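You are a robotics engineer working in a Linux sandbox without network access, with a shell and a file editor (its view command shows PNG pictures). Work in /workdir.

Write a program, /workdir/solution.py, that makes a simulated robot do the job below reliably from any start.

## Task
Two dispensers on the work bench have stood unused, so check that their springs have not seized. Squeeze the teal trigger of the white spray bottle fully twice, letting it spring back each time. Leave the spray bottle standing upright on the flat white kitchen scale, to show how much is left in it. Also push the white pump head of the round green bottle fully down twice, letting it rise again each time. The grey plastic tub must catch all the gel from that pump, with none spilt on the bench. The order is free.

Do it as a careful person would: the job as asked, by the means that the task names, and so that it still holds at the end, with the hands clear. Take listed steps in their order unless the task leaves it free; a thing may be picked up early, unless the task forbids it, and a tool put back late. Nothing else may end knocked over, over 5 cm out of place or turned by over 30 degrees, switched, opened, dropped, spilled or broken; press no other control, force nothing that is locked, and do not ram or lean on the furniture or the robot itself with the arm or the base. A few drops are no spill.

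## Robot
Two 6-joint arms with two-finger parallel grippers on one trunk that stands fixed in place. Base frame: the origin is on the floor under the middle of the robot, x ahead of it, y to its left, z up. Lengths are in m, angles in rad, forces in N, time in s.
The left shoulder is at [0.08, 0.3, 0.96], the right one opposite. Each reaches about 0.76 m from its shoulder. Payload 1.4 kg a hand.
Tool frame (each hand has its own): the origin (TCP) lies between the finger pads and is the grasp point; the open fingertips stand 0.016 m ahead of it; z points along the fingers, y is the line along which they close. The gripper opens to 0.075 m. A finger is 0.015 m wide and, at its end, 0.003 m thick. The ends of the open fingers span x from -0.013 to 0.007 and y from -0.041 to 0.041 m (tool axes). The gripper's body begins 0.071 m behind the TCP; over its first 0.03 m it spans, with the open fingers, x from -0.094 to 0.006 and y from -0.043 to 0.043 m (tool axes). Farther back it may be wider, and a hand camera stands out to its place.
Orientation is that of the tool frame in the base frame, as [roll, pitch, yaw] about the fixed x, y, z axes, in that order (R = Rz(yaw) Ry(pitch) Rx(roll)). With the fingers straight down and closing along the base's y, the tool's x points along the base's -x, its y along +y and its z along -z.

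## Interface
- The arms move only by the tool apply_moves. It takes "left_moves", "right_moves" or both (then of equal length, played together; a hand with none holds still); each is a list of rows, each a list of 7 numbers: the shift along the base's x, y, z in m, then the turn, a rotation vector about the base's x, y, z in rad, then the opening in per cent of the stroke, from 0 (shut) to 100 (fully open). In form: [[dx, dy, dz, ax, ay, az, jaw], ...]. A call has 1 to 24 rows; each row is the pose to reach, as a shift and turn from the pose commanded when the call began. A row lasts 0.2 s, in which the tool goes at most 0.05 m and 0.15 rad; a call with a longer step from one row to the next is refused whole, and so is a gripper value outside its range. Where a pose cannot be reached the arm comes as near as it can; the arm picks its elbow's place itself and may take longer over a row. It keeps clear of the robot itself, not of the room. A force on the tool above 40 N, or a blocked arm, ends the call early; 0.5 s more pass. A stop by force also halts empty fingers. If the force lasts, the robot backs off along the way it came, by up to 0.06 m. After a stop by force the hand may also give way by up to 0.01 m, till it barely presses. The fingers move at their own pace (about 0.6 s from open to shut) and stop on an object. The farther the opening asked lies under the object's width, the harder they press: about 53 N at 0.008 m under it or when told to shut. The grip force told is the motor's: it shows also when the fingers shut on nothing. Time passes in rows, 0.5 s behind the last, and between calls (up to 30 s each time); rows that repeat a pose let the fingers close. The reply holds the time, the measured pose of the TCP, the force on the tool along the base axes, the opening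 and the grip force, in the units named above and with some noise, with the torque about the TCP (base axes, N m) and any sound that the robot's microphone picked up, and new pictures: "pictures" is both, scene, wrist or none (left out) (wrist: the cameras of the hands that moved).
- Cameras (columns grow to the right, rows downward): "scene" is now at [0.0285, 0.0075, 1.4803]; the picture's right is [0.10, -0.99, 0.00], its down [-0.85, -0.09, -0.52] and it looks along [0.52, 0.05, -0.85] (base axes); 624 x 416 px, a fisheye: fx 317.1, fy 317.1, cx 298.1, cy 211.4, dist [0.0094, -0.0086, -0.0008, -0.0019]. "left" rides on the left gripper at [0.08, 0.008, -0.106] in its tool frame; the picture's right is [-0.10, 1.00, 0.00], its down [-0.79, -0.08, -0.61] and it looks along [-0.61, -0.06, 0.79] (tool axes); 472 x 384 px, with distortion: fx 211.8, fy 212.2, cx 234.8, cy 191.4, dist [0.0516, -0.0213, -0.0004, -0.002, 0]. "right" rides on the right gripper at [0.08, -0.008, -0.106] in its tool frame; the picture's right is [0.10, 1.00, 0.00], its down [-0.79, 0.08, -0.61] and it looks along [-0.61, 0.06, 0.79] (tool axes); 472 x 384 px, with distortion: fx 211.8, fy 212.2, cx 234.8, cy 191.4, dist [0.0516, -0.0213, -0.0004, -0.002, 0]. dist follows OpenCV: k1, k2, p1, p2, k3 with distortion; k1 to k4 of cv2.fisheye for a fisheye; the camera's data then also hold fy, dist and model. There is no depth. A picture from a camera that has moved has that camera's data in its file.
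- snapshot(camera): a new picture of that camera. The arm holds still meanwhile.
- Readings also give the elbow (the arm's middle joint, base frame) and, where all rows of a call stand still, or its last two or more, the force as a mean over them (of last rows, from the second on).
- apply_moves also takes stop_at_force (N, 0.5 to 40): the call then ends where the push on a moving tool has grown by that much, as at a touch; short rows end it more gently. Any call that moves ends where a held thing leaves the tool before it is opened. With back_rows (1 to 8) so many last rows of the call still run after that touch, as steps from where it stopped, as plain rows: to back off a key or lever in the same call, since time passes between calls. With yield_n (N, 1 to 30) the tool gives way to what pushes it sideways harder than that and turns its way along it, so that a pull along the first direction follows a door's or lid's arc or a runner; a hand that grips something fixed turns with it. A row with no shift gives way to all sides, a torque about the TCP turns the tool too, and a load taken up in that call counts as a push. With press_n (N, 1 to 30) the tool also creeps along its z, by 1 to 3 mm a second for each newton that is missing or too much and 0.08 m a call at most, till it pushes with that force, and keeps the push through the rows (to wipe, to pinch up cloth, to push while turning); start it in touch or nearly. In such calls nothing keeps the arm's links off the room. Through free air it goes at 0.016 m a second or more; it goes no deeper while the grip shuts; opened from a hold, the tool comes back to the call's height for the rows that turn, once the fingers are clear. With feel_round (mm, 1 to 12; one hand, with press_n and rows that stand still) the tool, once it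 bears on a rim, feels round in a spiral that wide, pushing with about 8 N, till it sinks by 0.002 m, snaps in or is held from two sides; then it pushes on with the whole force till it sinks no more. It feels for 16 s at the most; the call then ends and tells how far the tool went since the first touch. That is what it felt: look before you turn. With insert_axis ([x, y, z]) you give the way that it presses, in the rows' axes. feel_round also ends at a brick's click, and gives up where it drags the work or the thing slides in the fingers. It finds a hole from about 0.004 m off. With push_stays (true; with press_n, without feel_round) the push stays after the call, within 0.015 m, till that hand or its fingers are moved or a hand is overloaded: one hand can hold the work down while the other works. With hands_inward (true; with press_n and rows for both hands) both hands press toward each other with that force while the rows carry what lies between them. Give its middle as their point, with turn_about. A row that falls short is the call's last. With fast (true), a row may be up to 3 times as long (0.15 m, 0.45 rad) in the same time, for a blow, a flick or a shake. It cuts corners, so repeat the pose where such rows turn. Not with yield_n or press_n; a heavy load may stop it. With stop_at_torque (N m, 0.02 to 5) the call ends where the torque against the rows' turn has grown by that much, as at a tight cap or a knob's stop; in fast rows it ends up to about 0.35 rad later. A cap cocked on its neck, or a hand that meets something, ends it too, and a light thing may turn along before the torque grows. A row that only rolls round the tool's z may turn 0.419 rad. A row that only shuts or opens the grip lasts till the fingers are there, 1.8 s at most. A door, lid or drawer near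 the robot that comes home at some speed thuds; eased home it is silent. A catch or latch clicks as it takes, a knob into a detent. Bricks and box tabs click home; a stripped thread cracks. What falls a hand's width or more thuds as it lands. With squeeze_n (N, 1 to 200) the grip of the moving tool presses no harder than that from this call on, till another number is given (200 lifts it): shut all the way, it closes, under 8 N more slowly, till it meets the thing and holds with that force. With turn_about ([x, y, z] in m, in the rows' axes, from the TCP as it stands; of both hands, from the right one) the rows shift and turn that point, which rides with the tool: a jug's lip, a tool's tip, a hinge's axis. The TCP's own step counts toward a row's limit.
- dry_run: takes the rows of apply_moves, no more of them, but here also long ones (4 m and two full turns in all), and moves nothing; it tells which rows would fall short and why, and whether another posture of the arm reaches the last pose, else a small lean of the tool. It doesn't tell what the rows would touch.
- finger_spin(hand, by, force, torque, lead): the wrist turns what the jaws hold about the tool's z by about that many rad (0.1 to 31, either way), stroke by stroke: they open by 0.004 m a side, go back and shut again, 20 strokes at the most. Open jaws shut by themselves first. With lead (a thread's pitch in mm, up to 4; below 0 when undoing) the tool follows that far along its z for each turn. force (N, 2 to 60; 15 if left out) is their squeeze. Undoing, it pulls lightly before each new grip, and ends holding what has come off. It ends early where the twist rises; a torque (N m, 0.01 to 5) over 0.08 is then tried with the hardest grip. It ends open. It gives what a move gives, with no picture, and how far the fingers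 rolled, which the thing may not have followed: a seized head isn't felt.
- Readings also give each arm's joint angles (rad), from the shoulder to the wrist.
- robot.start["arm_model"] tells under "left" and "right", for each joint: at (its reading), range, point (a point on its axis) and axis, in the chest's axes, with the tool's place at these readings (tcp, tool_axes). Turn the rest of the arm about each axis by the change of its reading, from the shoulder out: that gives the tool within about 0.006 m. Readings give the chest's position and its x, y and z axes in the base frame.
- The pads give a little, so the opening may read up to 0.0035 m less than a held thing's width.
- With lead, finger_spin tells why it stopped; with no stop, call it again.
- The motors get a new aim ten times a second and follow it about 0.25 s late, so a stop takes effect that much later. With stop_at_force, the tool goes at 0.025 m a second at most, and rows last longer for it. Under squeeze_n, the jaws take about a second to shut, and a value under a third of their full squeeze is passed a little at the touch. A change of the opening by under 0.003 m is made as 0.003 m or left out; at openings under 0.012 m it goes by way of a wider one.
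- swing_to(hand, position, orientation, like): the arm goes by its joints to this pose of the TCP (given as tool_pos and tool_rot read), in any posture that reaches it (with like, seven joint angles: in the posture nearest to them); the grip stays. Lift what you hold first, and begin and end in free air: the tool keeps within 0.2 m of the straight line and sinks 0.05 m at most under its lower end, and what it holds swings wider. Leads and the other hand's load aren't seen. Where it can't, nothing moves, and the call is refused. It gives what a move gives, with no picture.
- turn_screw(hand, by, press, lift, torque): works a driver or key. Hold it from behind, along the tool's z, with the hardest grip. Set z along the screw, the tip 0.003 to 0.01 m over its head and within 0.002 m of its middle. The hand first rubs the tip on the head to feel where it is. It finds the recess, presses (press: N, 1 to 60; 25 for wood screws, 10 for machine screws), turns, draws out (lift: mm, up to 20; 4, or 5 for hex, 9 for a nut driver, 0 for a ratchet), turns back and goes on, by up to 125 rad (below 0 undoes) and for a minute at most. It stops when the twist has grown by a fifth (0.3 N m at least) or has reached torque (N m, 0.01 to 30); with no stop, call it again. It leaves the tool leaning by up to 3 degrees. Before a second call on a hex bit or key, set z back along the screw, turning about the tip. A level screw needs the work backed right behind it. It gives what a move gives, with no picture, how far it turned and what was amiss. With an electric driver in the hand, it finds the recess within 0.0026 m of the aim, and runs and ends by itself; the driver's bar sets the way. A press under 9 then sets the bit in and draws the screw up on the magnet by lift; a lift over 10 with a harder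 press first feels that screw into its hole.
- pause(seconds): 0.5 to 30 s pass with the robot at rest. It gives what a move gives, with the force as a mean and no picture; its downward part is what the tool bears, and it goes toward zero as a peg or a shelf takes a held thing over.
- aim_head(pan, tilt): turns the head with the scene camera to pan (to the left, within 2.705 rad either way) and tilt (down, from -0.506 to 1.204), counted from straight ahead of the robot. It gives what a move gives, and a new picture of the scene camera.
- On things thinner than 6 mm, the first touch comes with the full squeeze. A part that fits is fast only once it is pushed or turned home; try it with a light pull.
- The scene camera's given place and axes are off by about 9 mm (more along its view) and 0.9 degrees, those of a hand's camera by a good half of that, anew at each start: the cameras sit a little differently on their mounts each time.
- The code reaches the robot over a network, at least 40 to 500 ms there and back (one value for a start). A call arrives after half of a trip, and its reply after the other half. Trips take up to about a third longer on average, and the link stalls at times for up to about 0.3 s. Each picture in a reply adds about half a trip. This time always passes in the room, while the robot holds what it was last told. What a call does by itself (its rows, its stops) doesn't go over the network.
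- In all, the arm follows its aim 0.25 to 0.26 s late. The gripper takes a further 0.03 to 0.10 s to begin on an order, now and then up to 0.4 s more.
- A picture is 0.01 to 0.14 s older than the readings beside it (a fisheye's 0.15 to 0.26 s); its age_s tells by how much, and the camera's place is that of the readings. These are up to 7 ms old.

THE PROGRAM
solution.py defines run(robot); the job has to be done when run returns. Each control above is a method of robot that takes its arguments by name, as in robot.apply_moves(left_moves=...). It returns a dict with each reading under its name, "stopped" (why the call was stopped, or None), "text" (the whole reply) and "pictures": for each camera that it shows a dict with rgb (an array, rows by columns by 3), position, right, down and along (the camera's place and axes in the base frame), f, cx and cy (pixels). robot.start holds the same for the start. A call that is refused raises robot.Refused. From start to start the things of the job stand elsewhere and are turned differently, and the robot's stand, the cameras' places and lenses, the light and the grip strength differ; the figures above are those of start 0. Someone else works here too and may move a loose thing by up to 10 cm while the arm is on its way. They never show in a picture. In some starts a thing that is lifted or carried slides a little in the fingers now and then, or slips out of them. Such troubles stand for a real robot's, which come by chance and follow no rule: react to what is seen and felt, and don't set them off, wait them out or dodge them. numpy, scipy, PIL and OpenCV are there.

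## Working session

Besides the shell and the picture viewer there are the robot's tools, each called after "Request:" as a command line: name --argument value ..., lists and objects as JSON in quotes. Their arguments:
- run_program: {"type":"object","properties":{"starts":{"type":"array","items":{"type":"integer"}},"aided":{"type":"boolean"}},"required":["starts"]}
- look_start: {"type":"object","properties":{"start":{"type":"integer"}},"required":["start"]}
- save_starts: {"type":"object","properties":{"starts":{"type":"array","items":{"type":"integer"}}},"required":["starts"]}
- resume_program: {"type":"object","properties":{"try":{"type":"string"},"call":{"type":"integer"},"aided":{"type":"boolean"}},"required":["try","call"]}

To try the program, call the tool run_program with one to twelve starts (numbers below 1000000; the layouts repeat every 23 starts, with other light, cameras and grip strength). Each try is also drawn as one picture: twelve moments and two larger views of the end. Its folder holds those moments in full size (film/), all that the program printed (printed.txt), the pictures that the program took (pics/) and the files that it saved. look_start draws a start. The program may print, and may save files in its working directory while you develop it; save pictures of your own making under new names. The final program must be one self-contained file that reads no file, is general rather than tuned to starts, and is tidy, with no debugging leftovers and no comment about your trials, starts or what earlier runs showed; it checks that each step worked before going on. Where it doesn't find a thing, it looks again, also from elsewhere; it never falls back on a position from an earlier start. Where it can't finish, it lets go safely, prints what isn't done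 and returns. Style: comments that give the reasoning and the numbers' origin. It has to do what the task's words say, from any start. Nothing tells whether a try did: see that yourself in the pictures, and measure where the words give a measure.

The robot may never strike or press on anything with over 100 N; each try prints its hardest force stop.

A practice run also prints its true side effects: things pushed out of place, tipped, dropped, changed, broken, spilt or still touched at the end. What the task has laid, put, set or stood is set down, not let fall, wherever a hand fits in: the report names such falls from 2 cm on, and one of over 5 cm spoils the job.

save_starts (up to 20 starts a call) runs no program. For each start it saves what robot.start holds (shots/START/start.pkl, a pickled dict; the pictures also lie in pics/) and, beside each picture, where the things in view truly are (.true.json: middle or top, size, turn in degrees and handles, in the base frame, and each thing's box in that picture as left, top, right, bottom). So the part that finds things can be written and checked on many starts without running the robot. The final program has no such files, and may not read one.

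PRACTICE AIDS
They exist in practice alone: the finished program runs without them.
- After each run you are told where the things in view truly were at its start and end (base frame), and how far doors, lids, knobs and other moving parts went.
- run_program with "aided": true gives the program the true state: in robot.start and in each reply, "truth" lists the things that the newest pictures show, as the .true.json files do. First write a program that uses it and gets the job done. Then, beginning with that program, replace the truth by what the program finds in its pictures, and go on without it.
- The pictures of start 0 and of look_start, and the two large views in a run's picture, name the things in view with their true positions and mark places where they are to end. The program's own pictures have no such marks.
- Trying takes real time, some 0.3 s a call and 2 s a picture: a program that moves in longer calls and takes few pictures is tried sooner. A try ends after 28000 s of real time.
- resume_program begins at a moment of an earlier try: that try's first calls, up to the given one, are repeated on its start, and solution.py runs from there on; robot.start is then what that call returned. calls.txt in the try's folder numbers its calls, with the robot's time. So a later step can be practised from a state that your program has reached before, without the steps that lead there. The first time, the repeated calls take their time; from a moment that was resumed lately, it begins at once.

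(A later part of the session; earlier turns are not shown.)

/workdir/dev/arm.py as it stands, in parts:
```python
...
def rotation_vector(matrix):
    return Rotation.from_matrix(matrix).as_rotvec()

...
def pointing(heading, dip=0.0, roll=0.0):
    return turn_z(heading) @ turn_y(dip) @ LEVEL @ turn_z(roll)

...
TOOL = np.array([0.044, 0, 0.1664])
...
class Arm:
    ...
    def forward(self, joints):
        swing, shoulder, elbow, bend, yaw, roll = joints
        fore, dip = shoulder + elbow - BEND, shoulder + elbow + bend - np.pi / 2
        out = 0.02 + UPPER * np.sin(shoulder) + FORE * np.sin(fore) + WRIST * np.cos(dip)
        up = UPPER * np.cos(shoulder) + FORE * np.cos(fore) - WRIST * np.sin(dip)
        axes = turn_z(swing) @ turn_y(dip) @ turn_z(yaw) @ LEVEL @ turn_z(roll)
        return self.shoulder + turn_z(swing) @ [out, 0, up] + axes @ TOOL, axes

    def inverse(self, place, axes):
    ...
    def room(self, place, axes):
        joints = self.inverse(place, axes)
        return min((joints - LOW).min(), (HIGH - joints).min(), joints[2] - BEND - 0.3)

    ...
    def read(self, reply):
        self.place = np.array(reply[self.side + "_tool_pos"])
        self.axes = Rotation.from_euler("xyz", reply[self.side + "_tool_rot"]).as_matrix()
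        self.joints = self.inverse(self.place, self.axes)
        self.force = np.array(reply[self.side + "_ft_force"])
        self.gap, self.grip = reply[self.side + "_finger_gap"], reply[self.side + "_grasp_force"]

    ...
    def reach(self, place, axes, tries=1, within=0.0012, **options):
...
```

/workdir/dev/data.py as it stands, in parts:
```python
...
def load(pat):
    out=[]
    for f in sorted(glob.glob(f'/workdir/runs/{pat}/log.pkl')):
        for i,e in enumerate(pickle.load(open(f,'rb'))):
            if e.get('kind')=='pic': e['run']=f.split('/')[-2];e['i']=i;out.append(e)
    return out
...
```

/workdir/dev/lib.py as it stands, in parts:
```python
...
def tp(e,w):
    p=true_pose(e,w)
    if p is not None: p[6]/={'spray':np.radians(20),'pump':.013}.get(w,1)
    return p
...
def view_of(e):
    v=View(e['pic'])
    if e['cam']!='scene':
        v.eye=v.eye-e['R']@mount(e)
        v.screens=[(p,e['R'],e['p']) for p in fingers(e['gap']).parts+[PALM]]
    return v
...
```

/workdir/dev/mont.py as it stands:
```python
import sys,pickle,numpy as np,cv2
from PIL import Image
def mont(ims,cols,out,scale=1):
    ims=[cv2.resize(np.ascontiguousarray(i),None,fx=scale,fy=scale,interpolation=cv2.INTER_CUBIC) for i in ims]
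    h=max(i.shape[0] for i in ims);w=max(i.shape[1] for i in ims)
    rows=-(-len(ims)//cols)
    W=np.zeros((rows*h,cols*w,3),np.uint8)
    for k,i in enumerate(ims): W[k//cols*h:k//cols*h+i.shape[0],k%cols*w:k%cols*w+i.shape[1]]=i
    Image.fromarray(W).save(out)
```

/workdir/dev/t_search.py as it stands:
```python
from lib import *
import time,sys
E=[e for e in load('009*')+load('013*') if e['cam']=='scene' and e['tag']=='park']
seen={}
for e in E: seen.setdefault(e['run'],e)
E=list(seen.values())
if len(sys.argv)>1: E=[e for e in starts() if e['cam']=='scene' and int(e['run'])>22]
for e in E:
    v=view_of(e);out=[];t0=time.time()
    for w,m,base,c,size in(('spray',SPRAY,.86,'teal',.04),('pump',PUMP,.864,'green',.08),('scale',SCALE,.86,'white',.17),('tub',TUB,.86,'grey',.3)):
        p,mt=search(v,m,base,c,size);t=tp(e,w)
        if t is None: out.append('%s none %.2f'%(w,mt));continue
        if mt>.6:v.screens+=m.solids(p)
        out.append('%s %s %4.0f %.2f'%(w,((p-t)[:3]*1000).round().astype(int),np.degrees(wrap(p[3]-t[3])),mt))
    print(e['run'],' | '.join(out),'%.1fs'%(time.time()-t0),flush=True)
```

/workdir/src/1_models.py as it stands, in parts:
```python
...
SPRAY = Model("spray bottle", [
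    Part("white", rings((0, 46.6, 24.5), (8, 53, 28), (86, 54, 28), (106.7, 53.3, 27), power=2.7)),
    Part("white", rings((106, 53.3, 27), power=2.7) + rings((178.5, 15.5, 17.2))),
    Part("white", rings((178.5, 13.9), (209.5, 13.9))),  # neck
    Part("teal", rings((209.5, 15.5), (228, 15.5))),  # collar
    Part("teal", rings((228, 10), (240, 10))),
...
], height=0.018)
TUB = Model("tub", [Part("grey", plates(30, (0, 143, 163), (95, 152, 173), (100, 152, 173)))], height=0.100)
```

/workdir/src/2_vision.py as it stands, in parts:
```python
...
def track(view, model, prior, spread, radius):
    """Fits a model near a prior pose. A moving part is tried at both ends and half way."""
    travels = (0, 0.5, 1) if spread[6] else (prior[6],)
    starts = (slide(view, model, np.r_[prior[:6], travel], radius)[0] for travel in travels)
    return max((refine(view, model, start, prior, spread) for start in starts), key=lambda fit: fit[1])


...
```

View /workdir/tmp/m0.png

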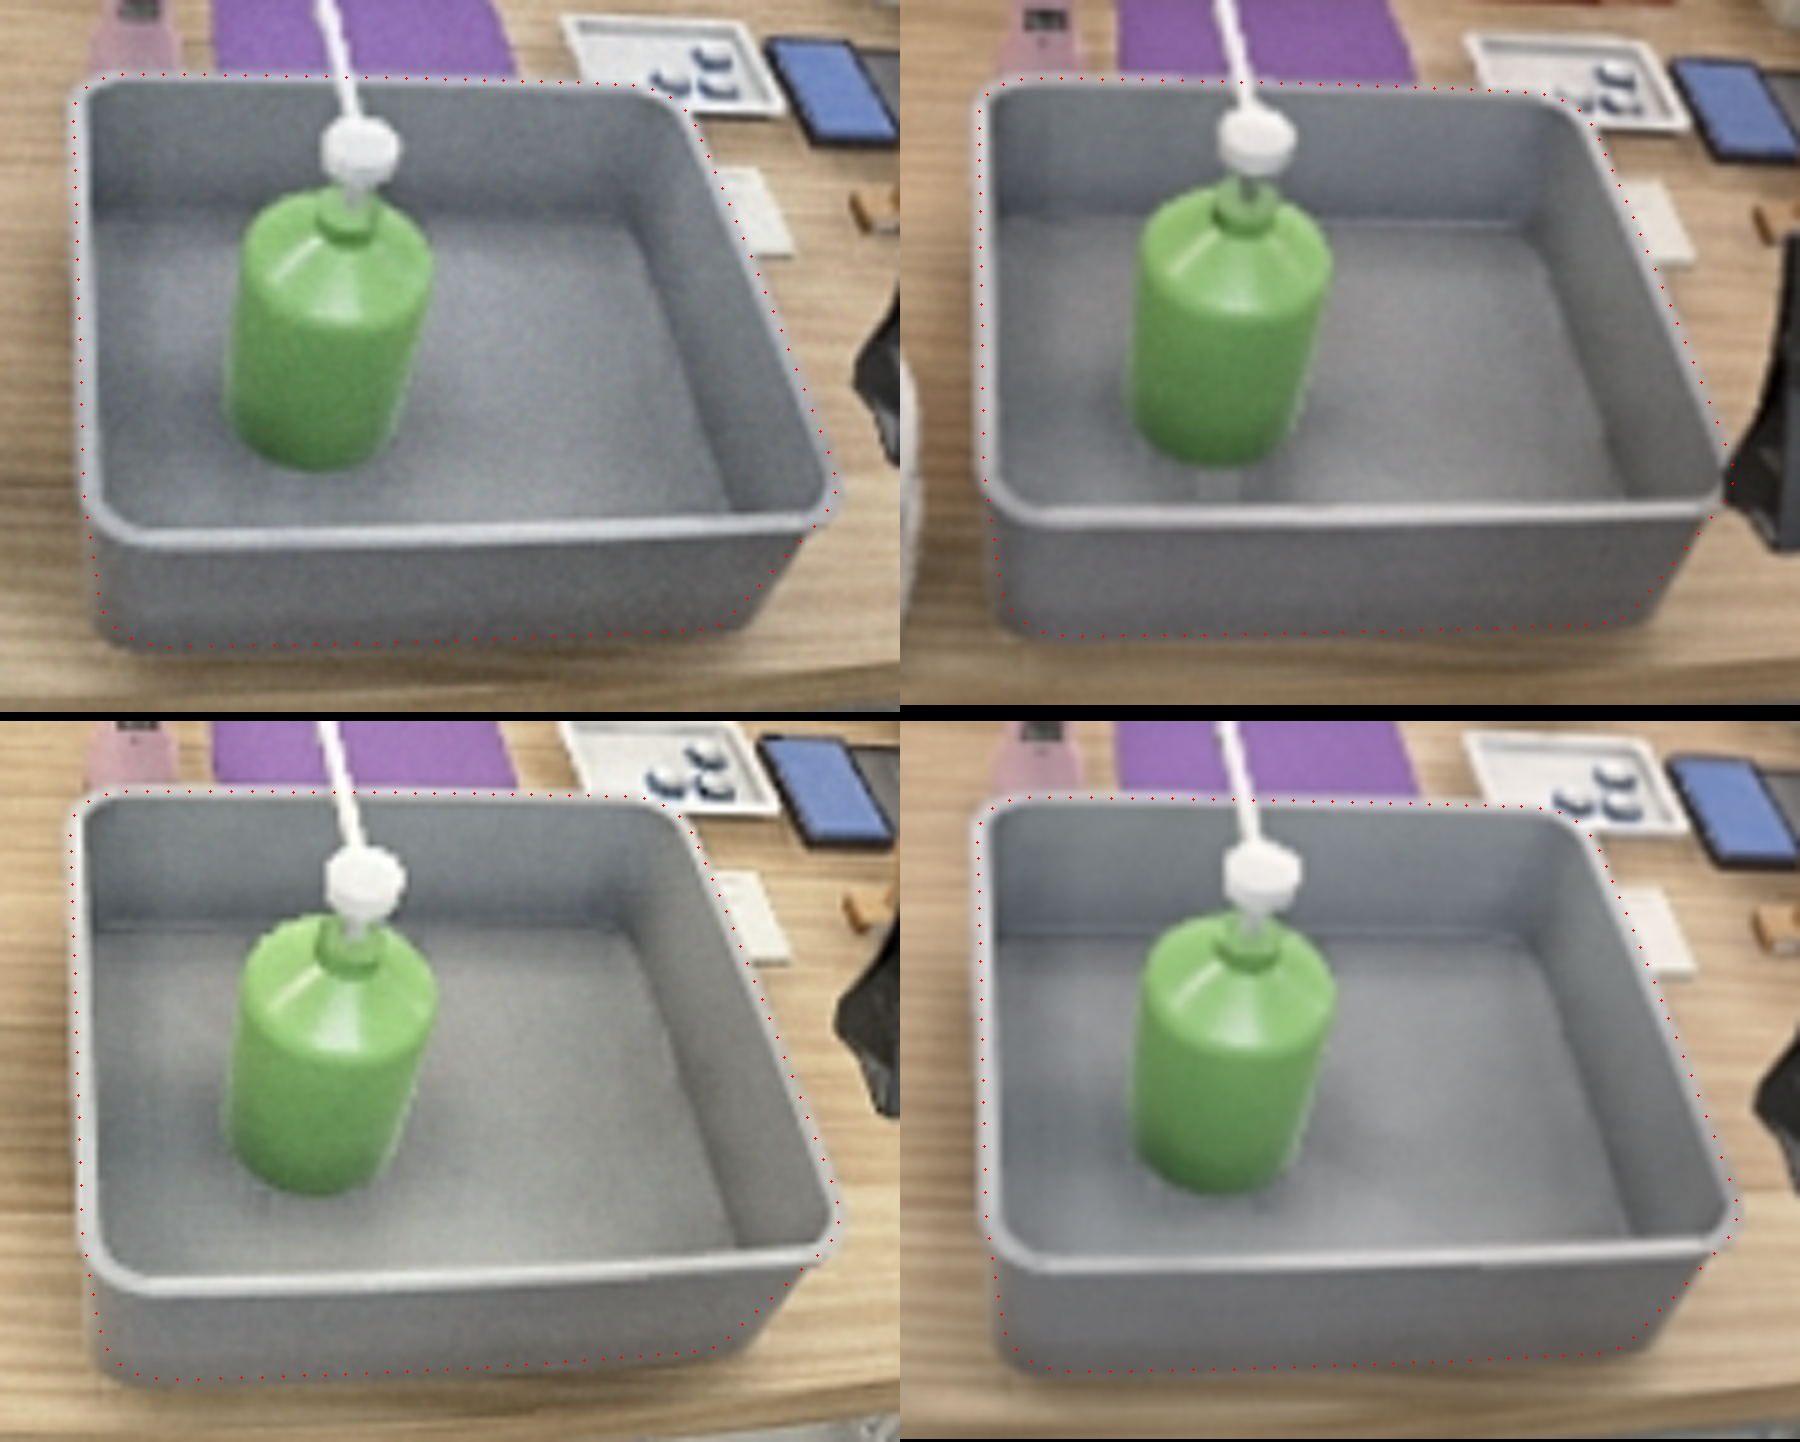

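```bash
cd /workdir/dev; sed -i 's/plates(30, (0, 143, 163), (95, 152, 173), (100, 152, 173))/plates(28, (0, 149, 169), (100, 153, 174))/' ../src/1_models.py
cat > t_wrist.py <<'E'
from lib import *
rng=np.random.default_rng(0)
E=[e for e in load('009*')+load('013*') if e['cam']=='left' and tp(e,'spray') is not None]
run=None;wrong=[];right=[]
for e in E:
    t=tp(e,'spray');v=view_of(e);d=np.linalg.norm(t[:3]-e['p'])
    if e['run']!=run: run=e['run'];print(run);prior=t+np.r_[rng.normal(0,.012,3),0,0,0,0];sp=[.02,.02,.02,.08,.05,.05,0];rad=50
    else: prior=last+(t-tl)*[0,0,0,0,0,0,0];sp=[.006,.006,.006,.06,.03,.03,1 if e['tag']!='spray' else 0];rad=24
    p,mt=track(v,SPRAY,prior,sp,rad);last,tl=p,t
    a=rng.uniform(0,7);bad=p+np.r_[np.cos(a),np.sin(a),0,0,0,0,0]*rng.uniform(.03,.1);pb,mb=track(v,SPRAY,bad,sp,rad)
    off=np.linalg.norm(pb[:3]-p[:3]);right.append(mt)
    if off>.006: wrong.append(mb)
    print('  %-9s %.3f'%(e['tag'],d),((p-t)[:6]*1000).round(),'trav %.2f/%.2f gap %.1f'%(p[6],t[6],e['gap']*1000),'%.2f'%mt,' bad: %.0f %.2f'%(off*1000,mb))
print(np.sort(right)*10,np.sort(wrong)*10)
E
(python t_search.py > ../tmp/o1.txt & python t_wrist.py > ../tmp/o2.txt; wait); cut -d'|' -f4 ../tmp/o1.txt; cat ../tmp/o2.txt
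```

```text
 tub [ 0 -1  2]   -0 0.81 3.0s
 tub [-6 24  7]    0 0.89 3.0s
 tub [-1  9 11]    0 0.89 3.0s
 tub [ 0  8 -1]   -0 0.82 3.1s
 tub [-7 24  6]    0 0.86 3.2s
 tub [17 -5  8]   -0 0.77 3.2s
 tub [-2 24 20]    0 0.82 3.0s
 tub [-5 -4  1]   -1 0.71 2.9s
 tub [ 5  5 -2]    1 0.74 3.1s
 tub [-23  15  -4]    0 0.90 3.0s
 tub [-1  7 10]   -0 0.87 2.8s
 tub [ 0 -4  1]   -1 0.90 2.8s
 tub [16  9  8]   -1 0.71 2.9s
009_start0
  spray     0.158 [  7.   2.  -8. -16.  36.  -1.] trav 0.00/-0.00 gap 74.9 0.89  bad: 1 0.89
  spray     0.121 [ 9.  3. -7. 11. 28. 11.] trav 0.00/-0.00 gap 74.9 0.84  bad: 78 0.16
  spray     0.090 [10.  4. -7. -9. 45. 10.] trav 0.00/-0.00 gap 74.9 0.83  bad: 24 0.45
  spray     0.050 [  9.   2.  -7. -12.  33.   9.] trav 0.00/-0.00 gap 74.9 0.75  bad: 77 0.17
  spray     0.044 [ 9.  2. -7. -9. 30. 11.] trav 0.00/-0.00 gap 74.9 0.77  bad: 87 0.15
  spray in  0.017 [10. -0. -5. -7. 19.  4.] trav -0.06/-0.00 gap 74.9 0.71  bad: 69 0.16
  squeeze   0.013 [ 8. -1. -5. -3. 21. -3.] trav 0.07/0.11 gap 61.9 0.74  bad: 88 0.08
  squeeze   0.012 [ 9. -1. -6.  1. 16. -1.] trav 0.18/0.21 gap 60.8 0.74  bad: 53 0.12
  squeeze   0.012 [  8.   0.  -6. -32.  21.   0.] trav 0.55/0.54 gap 58.0 0.73  bad: 3 0.72
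  squeeze   0.011 [  8.  -0.  -6. -45.  20.  -1.] trav 1.05/1.00 gap 52.9 0.81  bad: 84 0.06
  squeeze   0.011 [  8.  -0.  -6. -52.  21.   1.] trav 1.05/1.00 gap 52.9 0.79  bad: 63 0.16
  squeeze   0.011 [  8.  -1.  -6. -57.  22.   1.] trav 1.04/1.00 gap 52.6 0.79  bad: 100 0.00
  squeeze   0.011 [  8.  -1.  -6. -54.  21.   1.] trav 1.04/1.00 gap 52.6 0.78  bad: 76 0.08
  spray in  0.016 [ 9.  0. -5.  5. 18.  7.] trav -0.04/-0.00 gap 74.5 0.68  bad: 80 0.11
  squeeze   0.010 [  9.   1.  -5. -41.  20.   3.] trav 1.03/1.00 gap 52.6 0.71  bad: 23 0.41
  spray in  0.015 [ 9.  1. -6. 43. 13.  4.] trav -0.04/-0.00 gap 74.9 0.70  bad: 57 0.17
009_start1
  spray     0.158 [ -5.  -5.   7.   7. -74.  -3.] trav 0.00/0.00 gap 75.0 0.85  bad: 4 0.83
  spray     0.119 [ -7.   1.   9.  14. -58.  -3.] trav 0.00/-0.00 gap 75.0 0.80  bad: 35 0.15
  spray     0.090 [-10.  -1.   5.  11. -77.  -2.] trav 0.00/0.00 gap 75.0 0.69  bad: 67 0.08
  spray     0.050 [ -7.   1.   3.  15. -75.  -4.] trav 0.00/0.00 gap 75.0 0.55  bad: 92 0.00
009_start2
  spray     0.159 [ -4.  -0.   4. -35.  -0. -57.] trav 0.00/-0.00 gap 75.1 0.80  bad: 10 0.76
  spray     0.120 [ -7.  -1.  11. -27.   5. -42.] trav 0.00/-0.00 gap 75.1 0.71  bad: 101 0.12
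  spray     0.089 [ -6.   1.   6. -42.   5. -54.] trav 0.00/-0.00 gap 75.1 0.59  bad: 68 0.12
  spray     0.051 [ -8.   0.   5. -16.   1. -54.] trav 0.00/-0.00 gap 75.1 0.59  bad: 71 0.11
009_start3
  spray     0.159 [  2.   1. -11.  -1.  -1.   9.] trav 0.00/-0.00 gap 75.1 0.83  bad: 6 0.85
  spray     0.119 [ -1.   2. -10. -25.   1.  13.] trav 0.00/-0.00 gap 75.1 0.78  bad: 88 0.22
  spray     0.089 [ -3.   2. -11.  -8.   6.   6.] trav 0.00/-0.00 gap 75.1 0.74  bad: 81 0.15
  spray     0.050 [ 3.  3. -9. 18.  3. 17.] trav 0.00/-0.00 gap 75.1 0.59  bad: 95 0.04
013_start1
  spray     0.148 [-12.  -2.   7. -95. -83. -17.] trav 0.00/0.00 gap 75.0 0.71  bad: 10 0.70
  spray     0.091 [-12.  -1.   4.   1. -81. -20.] trav 0.00/0.00 gap 75.0 0.69  bad: 48 0.44
  spray     0.052 [ -9.   1.   2.   8. -77. -21.] trav 0.00/0.00 gap 75.0 0.49  bad: 73 0.00
013_start10
  spray     0.148 [  1.  -0.   3. -22.  12.  -6.] trav 0.00/-0.00 gap 75.0 0.89  bad: 1 0.92
  spray     0.090 [  1.   0.   3. -40.  28.   8.] trav 0.00/-0.00 gap 75.0 0.79  bad: 103 0.05
  spray     0.051 [  1.   1.   2. -28.  16.   1.] trav 0.00/-0.00 gap 75.0 0.74  bad: 69 0.08
  spray     0.042 [  1.   1.   2. -17.  10.   4.] trav 0.00/-0.00 gap 75.0 0.76  bad: 92 0.12
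  spray in  0.016 [  1.   0.   2. -32.   3.  -2.] trav -0.02/-0.00 gap 75.0 0.67  bad: 74 0.14
  squeeze   0.014 [ -1.   1.  -0. -78.   8.   4.] trav 0.88/0.79 gap 55.2 0.78  bad: 102 0.09
  squeeze   0.013 [ -1.   1.   1. -89.   8.   2.] trav 1.07/1.00 gap 52.8 0.74  bad: 74 0.20
  squeeze   0.013 [ -1.   1.   1. -80.   7.   2.] trav 1.07/1.00 gap 52.4 0.76  bad: 90 0.10
  spray in  0.017 [0. 1. 1. 6. 2. 3.] trav -0.00/-0.00 gap 75.0 0.71  bad: 97 0.06
  squeeze   0.012 [  0.   0.   1. -64.   6.  -0.] trav 1.06/1.00 gap 52.6 0.71  bad: 69 0.13
  spray in  0.015 [ 1.  1.  0. -9.  6.  7.] trav 0.02/-0.00 gap 74.6 0.65  bad: 54 0.17
013_start12
  spray     0.149 [  1.   1. -20. -26.  -8.  35.] trav 0.00/-0.00 gap 75.0 0.83  bad: 101 0.07
  spray     0.089 [  8.  -0. -20. -27.  11.  48.] trav 0.00/-0.00 gap 75.0 0.83  bad: 1 0.83
  spray     0.051 [ 10.   0. -19. -23.  17.  56.] trav 0.00/-0.00 gap 75.0 0.71  bad: 59 0.36
013_start4
  spray     0.148 [ -2.  -4.   7. -56.   8. -40.] trav 0.00/-0.00 gap 75.0 0.79  bad: 16 0.74
  spray     0.090 [ -4.  -4.  10. -66.  14. -40.] trav 0.00/-0.00 gap 75.0 0.62  bad: 6 0.59
  spray     0.052 [ -7.  -0.   9. -32.   5. -33.] trav 0.00/-0.00 gap 75.0 0.59  bad: 11 0.47
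013_start5
  spray     0.149 [ -11.   -8.    5.   21. -124.   12.] trav 0.00/-0.00 gap 75.0 0.87  bad: 2 0.87
  spray     0.089 [ -10.   -2.   11.  -24. -119.    7.] trav 0.00/-0.00 gap 75.0 0.84  bad: 77 0.10
  spray     0.051 [ -11.    2.   14.  -10. -113.  -21.] trav 0.00/-0.00 gap 75.0 0.82  bad: 29 0.20
  spray     0.042 [ -10.    3.   12.   -5. -113.  -31.] trav 0.00/-0.00 gap 75.0 0.85  bad: 62 0.23
  spray in  0.017 [ -10.    5.   12.   15. -118.  -42.] trav -0.03/-0.00 gap 75.0 0.64  bad: 87 0.00
  squeeze   0.012 [ -15.    4.   10.  -52. -113.  -26.] trav 0.96/0.92 gap 50.8 0.46  bad: 50 0.00
  squeeze   0.011 [ -17.    5.    8.  -53. -102.   -4.] trav 1.07/1.00 gap 48.8 0.62  bad: 87 0.00
  squeeze   0.011 [-19.   5.   7. -35. -95.  14.] trav 1.07/1.00 gap 48.4 0.61  bad: 97 0.00
  spray in  0.015 [ -22.    6.    6.   57. -102.   36.] trav 0.02/-0.00 gap 75.0 0.53  bad: 69 0.00
  squeeze   0.011 [-24.  12.   6.  91. -88.  52.] trav 0.63/1.00 gap 49.2 0.50  bad: 89 0.00
  spray in  0.014 [-22.   8.   7.  83. -94.  46.] trav -0.05/-0.00 gap 75.0 0.59  bad: 55 0.08
013_start6
  spray     0.147 [ -3.   1.  17. -16. -26. -27.] trav 0.00/-0.00 gap 75.0 0.80  bad: 72 0.23
  spray     0.089 [ -7.   4.  14.   4. -31. -10.] trav 0.00/-0.00 gap 75.0 0.78  bad: 7 0.65
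  spray     0.051 [ -8.   3.  12.  16. -36. -13.] trav 0.00/-0.00 gap 75.0 0.67  bad: 76 0.15
  spray     0.042 [-11.   2.  11.  18. -45. -16.] trav 0.00/-0.00 gap 75.0 0.72  bad: 66 0.36
  spray in  0.018 [ -8.   2.  10.  28. -42.  -1.] trav -0.03/-0.00 gap 75.0 0.64  bad: 49 0.17
  squeeze   0.017 [ -6.   1.  12.  14. -49. -12.] trav 0.46/0.53 gap 56.3 0.63  bad: 21 0.55
  squeeze   0.015 [ -9.   2.  10. -58. -44. -20.] trav 1.13/1.00 gap 50.7 0.59  bad: 60 0.00
  squeeze   0.016 [  -8.    1.   10. -114.  -48.   -8.] trav 1.12/1.00 gap 49.6 0.64  bad: 98 0.00
  spray in  0.017 [ -6.   1.  13. -73. -39. -21.] trav -0.15/-0.00 gap 74.6 0.54  bad: 41 0.27
  squeeze   0.015 [ -6.  -0.  12. -85. -40. -17.] trav 1.05/1.00 gap 51.0 0.73  bad: 90 0.00
  spray in  0.019 [ -8.   1.  10. -30. -31. -11.] trav 0.02/-0.00 gap 75.0 0.57  bad: 59 0.12
013_start7
  spray     0.148 [ -1.  -2.  -2. -27. -16.   3.] trav 0.00/-0.00 gap 75.0 0.83  bad: 122 0.11
  spray     0.090 [ -3.   1.  -3.  -6. -19.  -2.] trav 0.00/-0.00 gap 75.0 0.74  bad: 63 0.32
  spray     0.051 [-1.  1. -2. -4. -9. -8.] trav 0.00/-0.00 gap 75.0 0.58  bad: 99 0.12
013_start8
  spray     0.148 [ -4.   1.  -1.  16. -60.  40.] trav 0.00/-0.00 gap 74.9 0.68  bad: 109 0.16
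  spray     0.090 [ -2.   2.  -3.  25. -65.  52.] trav 0.00/-0.00 gap 74.9 0.65  bad: 30 0.50
  spray     0.052 [ -2.   3.  -2.   5. -66.  59.] trav 0.00/-0.00 gap 74.9 0.66  bad: 106 0.00
013_start9
  spray     0.149 [  6.   0. -10.   0.   9.   8.] trav 0.00/-0.00 gap 75.0 0.79  bad: 2 0.77
  spray     0.089 [ 6.  1. -9. -5.  8.  8.] trav 0.00/-0.00 gap 75.0 0.65  bad: 91 0.12
  spray     0.051 [  6.   1.  -7.  -6. -11.  24.] trav 0.00/-0.00 gap 75.0 0.67  bad: 28 0.15
[4.6 4.9 5.  5.3 5.4 5.5 5.7 5.8 5.9 5.9 5.9 5.9 5.9 5.9 6.1 6.2 6.2 6.3 6.4 6.4 6.4 6.5 6.5 6.5 6.6 6.7 6.7 6.7 6.8 6.8 6.9 6.9 7.  7.1 7.1 7.1 7.1 7.1 7.1 7.1 7.2 7.3
 7.3 7.4 7.4 7.4 7.4 7.4 7.4 7.5 7.6 7.6 7.7 7.8 7.8 7.8 7.8 7.9 7.9 7.9 7.9 7.9 8.  8.  8.  8.1 8.2 8.3 8.3 8.3 8.3 8.3 8.4 8.4 8.5 8.5 8.7 8.9 8.9] [0.  0.  0.  0.  0.  0.  0.  0.  0.  0.  0.  0.  0.  0.4 0.5 0.6 0.6 0.7 0.8 0.8 0.8 0.8 0.8 0.9 1.  1.  1.1 1.1 1.1 1.2 1.2 1.2 1.2 1.2 1.2 1.2 1.3 1.4 1.5 1.5 1.5 1.5
 1.5 1.6 1.6 1.6 1.6 1.7 1.7 1.7 1.7 2.  2.  2.2 2.3 2.3 2.7 3.2 3.6 3.6 4.1 4.4 4.5 4.7 5.  5.5 5.9 6.5 7.  7.4 7.6]
```

```bash
cd /workdir/dev; python - <<'E'
exec(open('arm.py').read())
import pickle
np.set_printoptions(precision=2,suppress=True)
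class R: start=pickle.load(open('/workdir/shots/2/start.pkl','rb'))
a=Arm(R,'right')
for x in(.403,.306):
  for z in(.9,.95,1.0,1.03,1.06):
    for dip in(1.57,1.4,1.2): p=np.array([x,-.3,z]);print(x,z,dip,a.inverse(p,pointing(0,dip)),'%.2f'%a.room(p,pointing(0,dip)))
E
cat > e13.py <<'E'
def work(robot):
    global DEBUG
    DEBUG=False
    a=Arm(robot,'left')
    a.reach(np.array([a.place[0]-.03,a.place[1],max(1.0,a.place[2])]),a.axes)
    a.reach(np.array([0.36,0.33,1.13]),pointing(0,.5))
    print(robot.snapshot(camera='left').keys())
    p,R=a.forward(a.aim)
    for y in(-.02,.05,.12):
      for az in(15,0,-20):
        out=[]
        for x in(.40,.36,.32,.28,.24):
            p1=np.array([x,y,1.05]);R1=pointing(np.radians(az))
            r=robot.dry_run(left_moves=[[*map(float,p1-p),*map(float,rotation_vector(R1@R.T)),100]])
            w=p1-R1@TOOL
            out.append('%.2f,%.2f r%.2f %s'%(w[0],w[1],a.room(p1,R1),r['text'][:0]+('SHORT' if 'short' in r['text'] else 'ok')))
            if x==.24 and az==0 or x==.4 and y==.12 and az==0:print(r['text'][:400])
        print(y,az,' | '.join(out))
E
cat arm.py e13.py > ../solution.py
```

```text
0.403 0.9 1.57 [0.   0.47 1.56 1.11 0.   0.  ] 0.42
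0.403 0.9 1.4 [0.   0.32 1.76 0.89 0.   0.  ] 0.64
0.403 0.9 1.2 [0.   0.14 1.99 0.63 0.   0.  ] 0.90
0.403 0.95 1.57 [0.   0.45 1.39 1.3  0.   0.  ] 0.24
0.403 0.95 1.4 [0.   0.28 1.6  1.08 0.   0.  ] 0.45
0.403 0.95 1.2 [0.   0.1  1.84 0.83 0.   0.  ] 0.71
0.403 1.0 1.57 [0.   0.47 1.17 1.51 0.   0.  ] 0.03
0.403 1.0 1.4 [0.   0.29 1.4  1.28 0.   0.  ] 0.25
0.403 1.0 1.2 [0.   0.1  1.65 1.03 0.   0.  ] 0.51
0.403 1.03 1.57 [0.   0.5  0.99 1.65 0.   0.  ] -0.11
0.403 1.03 1.4 [0.   0.31 1.25 1.41 0.   0.  ] 0.12
0.403 1.03 1.2 [0.   0.11 1.51 1.15 0.   0.  ] 0.39
0.403 1.06 1.57 [0.   0.58 0.74 1.82 0.   0.  ] -0.29
0.403 1.06 1.4 [0.   0.36 1.06 1.55 0.   0.  ] -0.02
0.403 1.06 1.2 [0.   0.14 1.35 1.28 0.   0.  ] 0.26
0.306 0.9 1.57 [0.   0.12 2.02 1.   0.   0.  ] 0.54
0.306 0.9 1.4 [ 0.   -0.04  2.17  0.84  0.    0.  ] 0.70
0.306 0.9 1.2 [ 0.   -0.23  2.35  0.65  0.    0.  ] 0.70
0.306 0.95 1.57 [0.   0.07 1.87 1.2  0.   0.  ] 0.34
0.306 0.95 1.4 [ 0.   -0.08  2.01  1.05  0.    0.  ] 0.49
0.306 0.95 1.2 [ 0.   -0.27  2.18  0.86  0.    0.  ] 0.67
0.306 1.0 1.57 [0.   0.07 1.68 1.4  0.   0.  ] 0.14
0.306 1.0 1.4 [ 0.   -0.09  1.81  1.24  0.    0.  ] 0.29
0.306 1.0 1.2 [ 0.   -0.27  1.98  1.06  0.    0.  ] 0.47
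0.306 1.03 1.57 [0.   0.08 1.54 1.52 0.   0.  ] 0.02
0.306 1.03 1.4 [ 0.   -0.07  1.68  1.36  0.    0.  ] 0.17
0.306 1.03 1.2 [ 0.   -0.25  1.85  1.18  0.    0.  ] 0.36
0.306 1.06 1.57 [0.   0.11 1.38 1.64 0.   0.  ] -0.11
0.306 1.06 1.4 [ 0.   -0.04  1.53  1.48  0.    0.  ] 0.05
0.306 1.06 1.2 [ 0.   -0.22  1.7   1.29  0.    0.  ] 0.24
```

Request:
run_program --starts '[0]' --aided true

```text
start 0: the program ran to its end; ended at 11 s after 48 calls; force stops 0; side effects: none; picture: runs/015_start0/film.png
truly, at the start (base frame, m): spray bottle trigger middle [0.504, 0.043, 1.085], turned to -0.0 degrees (shut 0.0, open 20.0); spray bottle middle [0.532, 0.066, 0.995], turned 39.0 degrees; kitchen scale pan top [0.548, 0.26, 0.878], turned -90.0 degrees; stain gel pump middle [0.592, -0.15, 1.038], slid to -0.0 (shut 0.0, open 0.013); kitchen scale tare button middle [0.444, 0.205, 0.879], slid to -0.0 (shut 0.0, open 0.002); kitchen scale middle [0.53, 0.26, 0.869], turned -90.0 degrees; drip tub middle [0.57, -0.2, 0.91], turned 90.0 degrees; sponge middle [0.7, 0.32, 0.876]; stain gel pump bottle middle [0.57, -0.15, 0.934], turned 90.0 degrees; soap end middle [0.73, 0.13, 0.867], turned 60.0 degrees; face cloth middle [0.53, 0.679, 0.863], its own corners [[0.621, 0.572, 0.863], [0.638, 0.768, 0.863], [0.442, 0.783, 0.863], [0.422, 0.59, 0.864]], 100% lying open; enamel bowl middle [0.82, 0.23, 0.888], turned 90.0 degrees; docket pad middle [0.72, -0.42, 0.864], turned -90.0 degrees; dosing cup middle [0.82, 0.4, 0.898], turned -90.0 degrees; soap end middle [0.76, 0.06, 0.863], turned 110.0 degrees
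truly, at the end (base frame, m): spray bottle trigger middle [0.504, 0.043, 1.085], turned to -0.0 degrees (shut 0.0, open 20.0); spray bottle middle [0.532, 0.066, 0.995], turned 39.0 degrees; kitchen scale pan top [0.548, 0.26, 0.878], turned -90.0 degrees; stain gel pump middle [0.592, -0.15, 1.038], slid to -0.0 (shut 0.0, open 0.013); drip tub middle [0.57, -0.2, 0.91], turned 90.0 degrees; stain gel pump bottle middle [0.57, -0.15, 0.934], turned 90.0 degrees; kitchen scale middle [0.53, 0.26, 0.869], turned -90.0 degrees; sponge middle [0.7, 0.32, 0.876]; docket pad middle [0.72, -0.42, 0.864], turned -90.0 degrees
truly, parts that move: spray bottle trigger turns from 0 (shut) to 20 (open) degrees: -0 at the start, -0 to -0 on the way, -0 at the end; stain gel pump slides from 0 (shut) to 13 (open) mm: -0 at the start, -0 to -0 on the way, -0 at the end; kitchen scale tare button slides from 0 (shut) to 2 (open) mm: -0 at the start, -0 to -0 on the way, -0 at the end
dict_keys(['stopped', 'text', 'taken', 'truth', 'pictures'])
-0.02 15 0.24,-0.06 r0.16 ok | 0.20,-0.06 r0.07 ok | 0.16,-0.06 r-0.03 SHORT | 0.12,-0.06 r-2.09 SHORT | 0.08,-0.06 r-2.11 SHORT
every row is in reach
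-0.02 0 0.23,-0.02 r0.43 ok | 0.19,-0.02 r0.32 ok | 0.15,-0.02 r0.21 ok | 0.11,-0.02 r0.10 ok | 0.07,-0.02 r-0.03 ok
-0.02 -20 0.24,0.04 r0.54 ok | 0.20,0.04 r0.43 ok | 0.16,0.04 r0.30 ok | 0.12,0.04 r0.17 ok | 0.08,0.04 r0.02 ok
0.05 15 0.24,0.01 r0.25 ok | 0.20,0.01 r0.15 ok | 0.16,0.01 r0.03 ok | 0.12,0.01 r-2.26 SHORT | 0.08,0.01 r-2.26 SHORT
every row is in reach
0.05 0 0.23,0.05 r0.54 ok | 0.19,0.05 r0.42 ok | 0.15,0.05 r0.29 ok | 0.11,0.05 r0.14 ok | 0.07,0.05 r-0.02 ok
0.05 -20 0.24,0.11 r0.54 ok | 0.20,0.11 r0.46 ok | 0.16,0.11 r0.40 ok | 0.12,0.11 r0.25 ok | 0.08,0.11 r0.05 ok
0.12 15 0.24,0.08 r0.38 ok | 0.20,0.08 r0.26 ok | 0.16,0.08 r0.12 ok | 0.12,0.08 r-2.35 SHORT | 0.08,0.08 r-2.36 SHORT
every row is in reach
every row is in reach
0.12 0 0.23,0.12 r0.49 ok | 0.19,0.12 r0.41 ok | 0.15,0.12 r0.35 ok | 0.11,0.12 r0.22 ok | 0.07,0.12 r0.00 ok
0.12 -20 0.24,0.18 r0.40 ok | 0.20,0.18 r0.32 ok | 0.16,0.18 r0.26 ok | 0.12,0.18 r0.22 ok | 0.08,0.18 r0.12 ok
```

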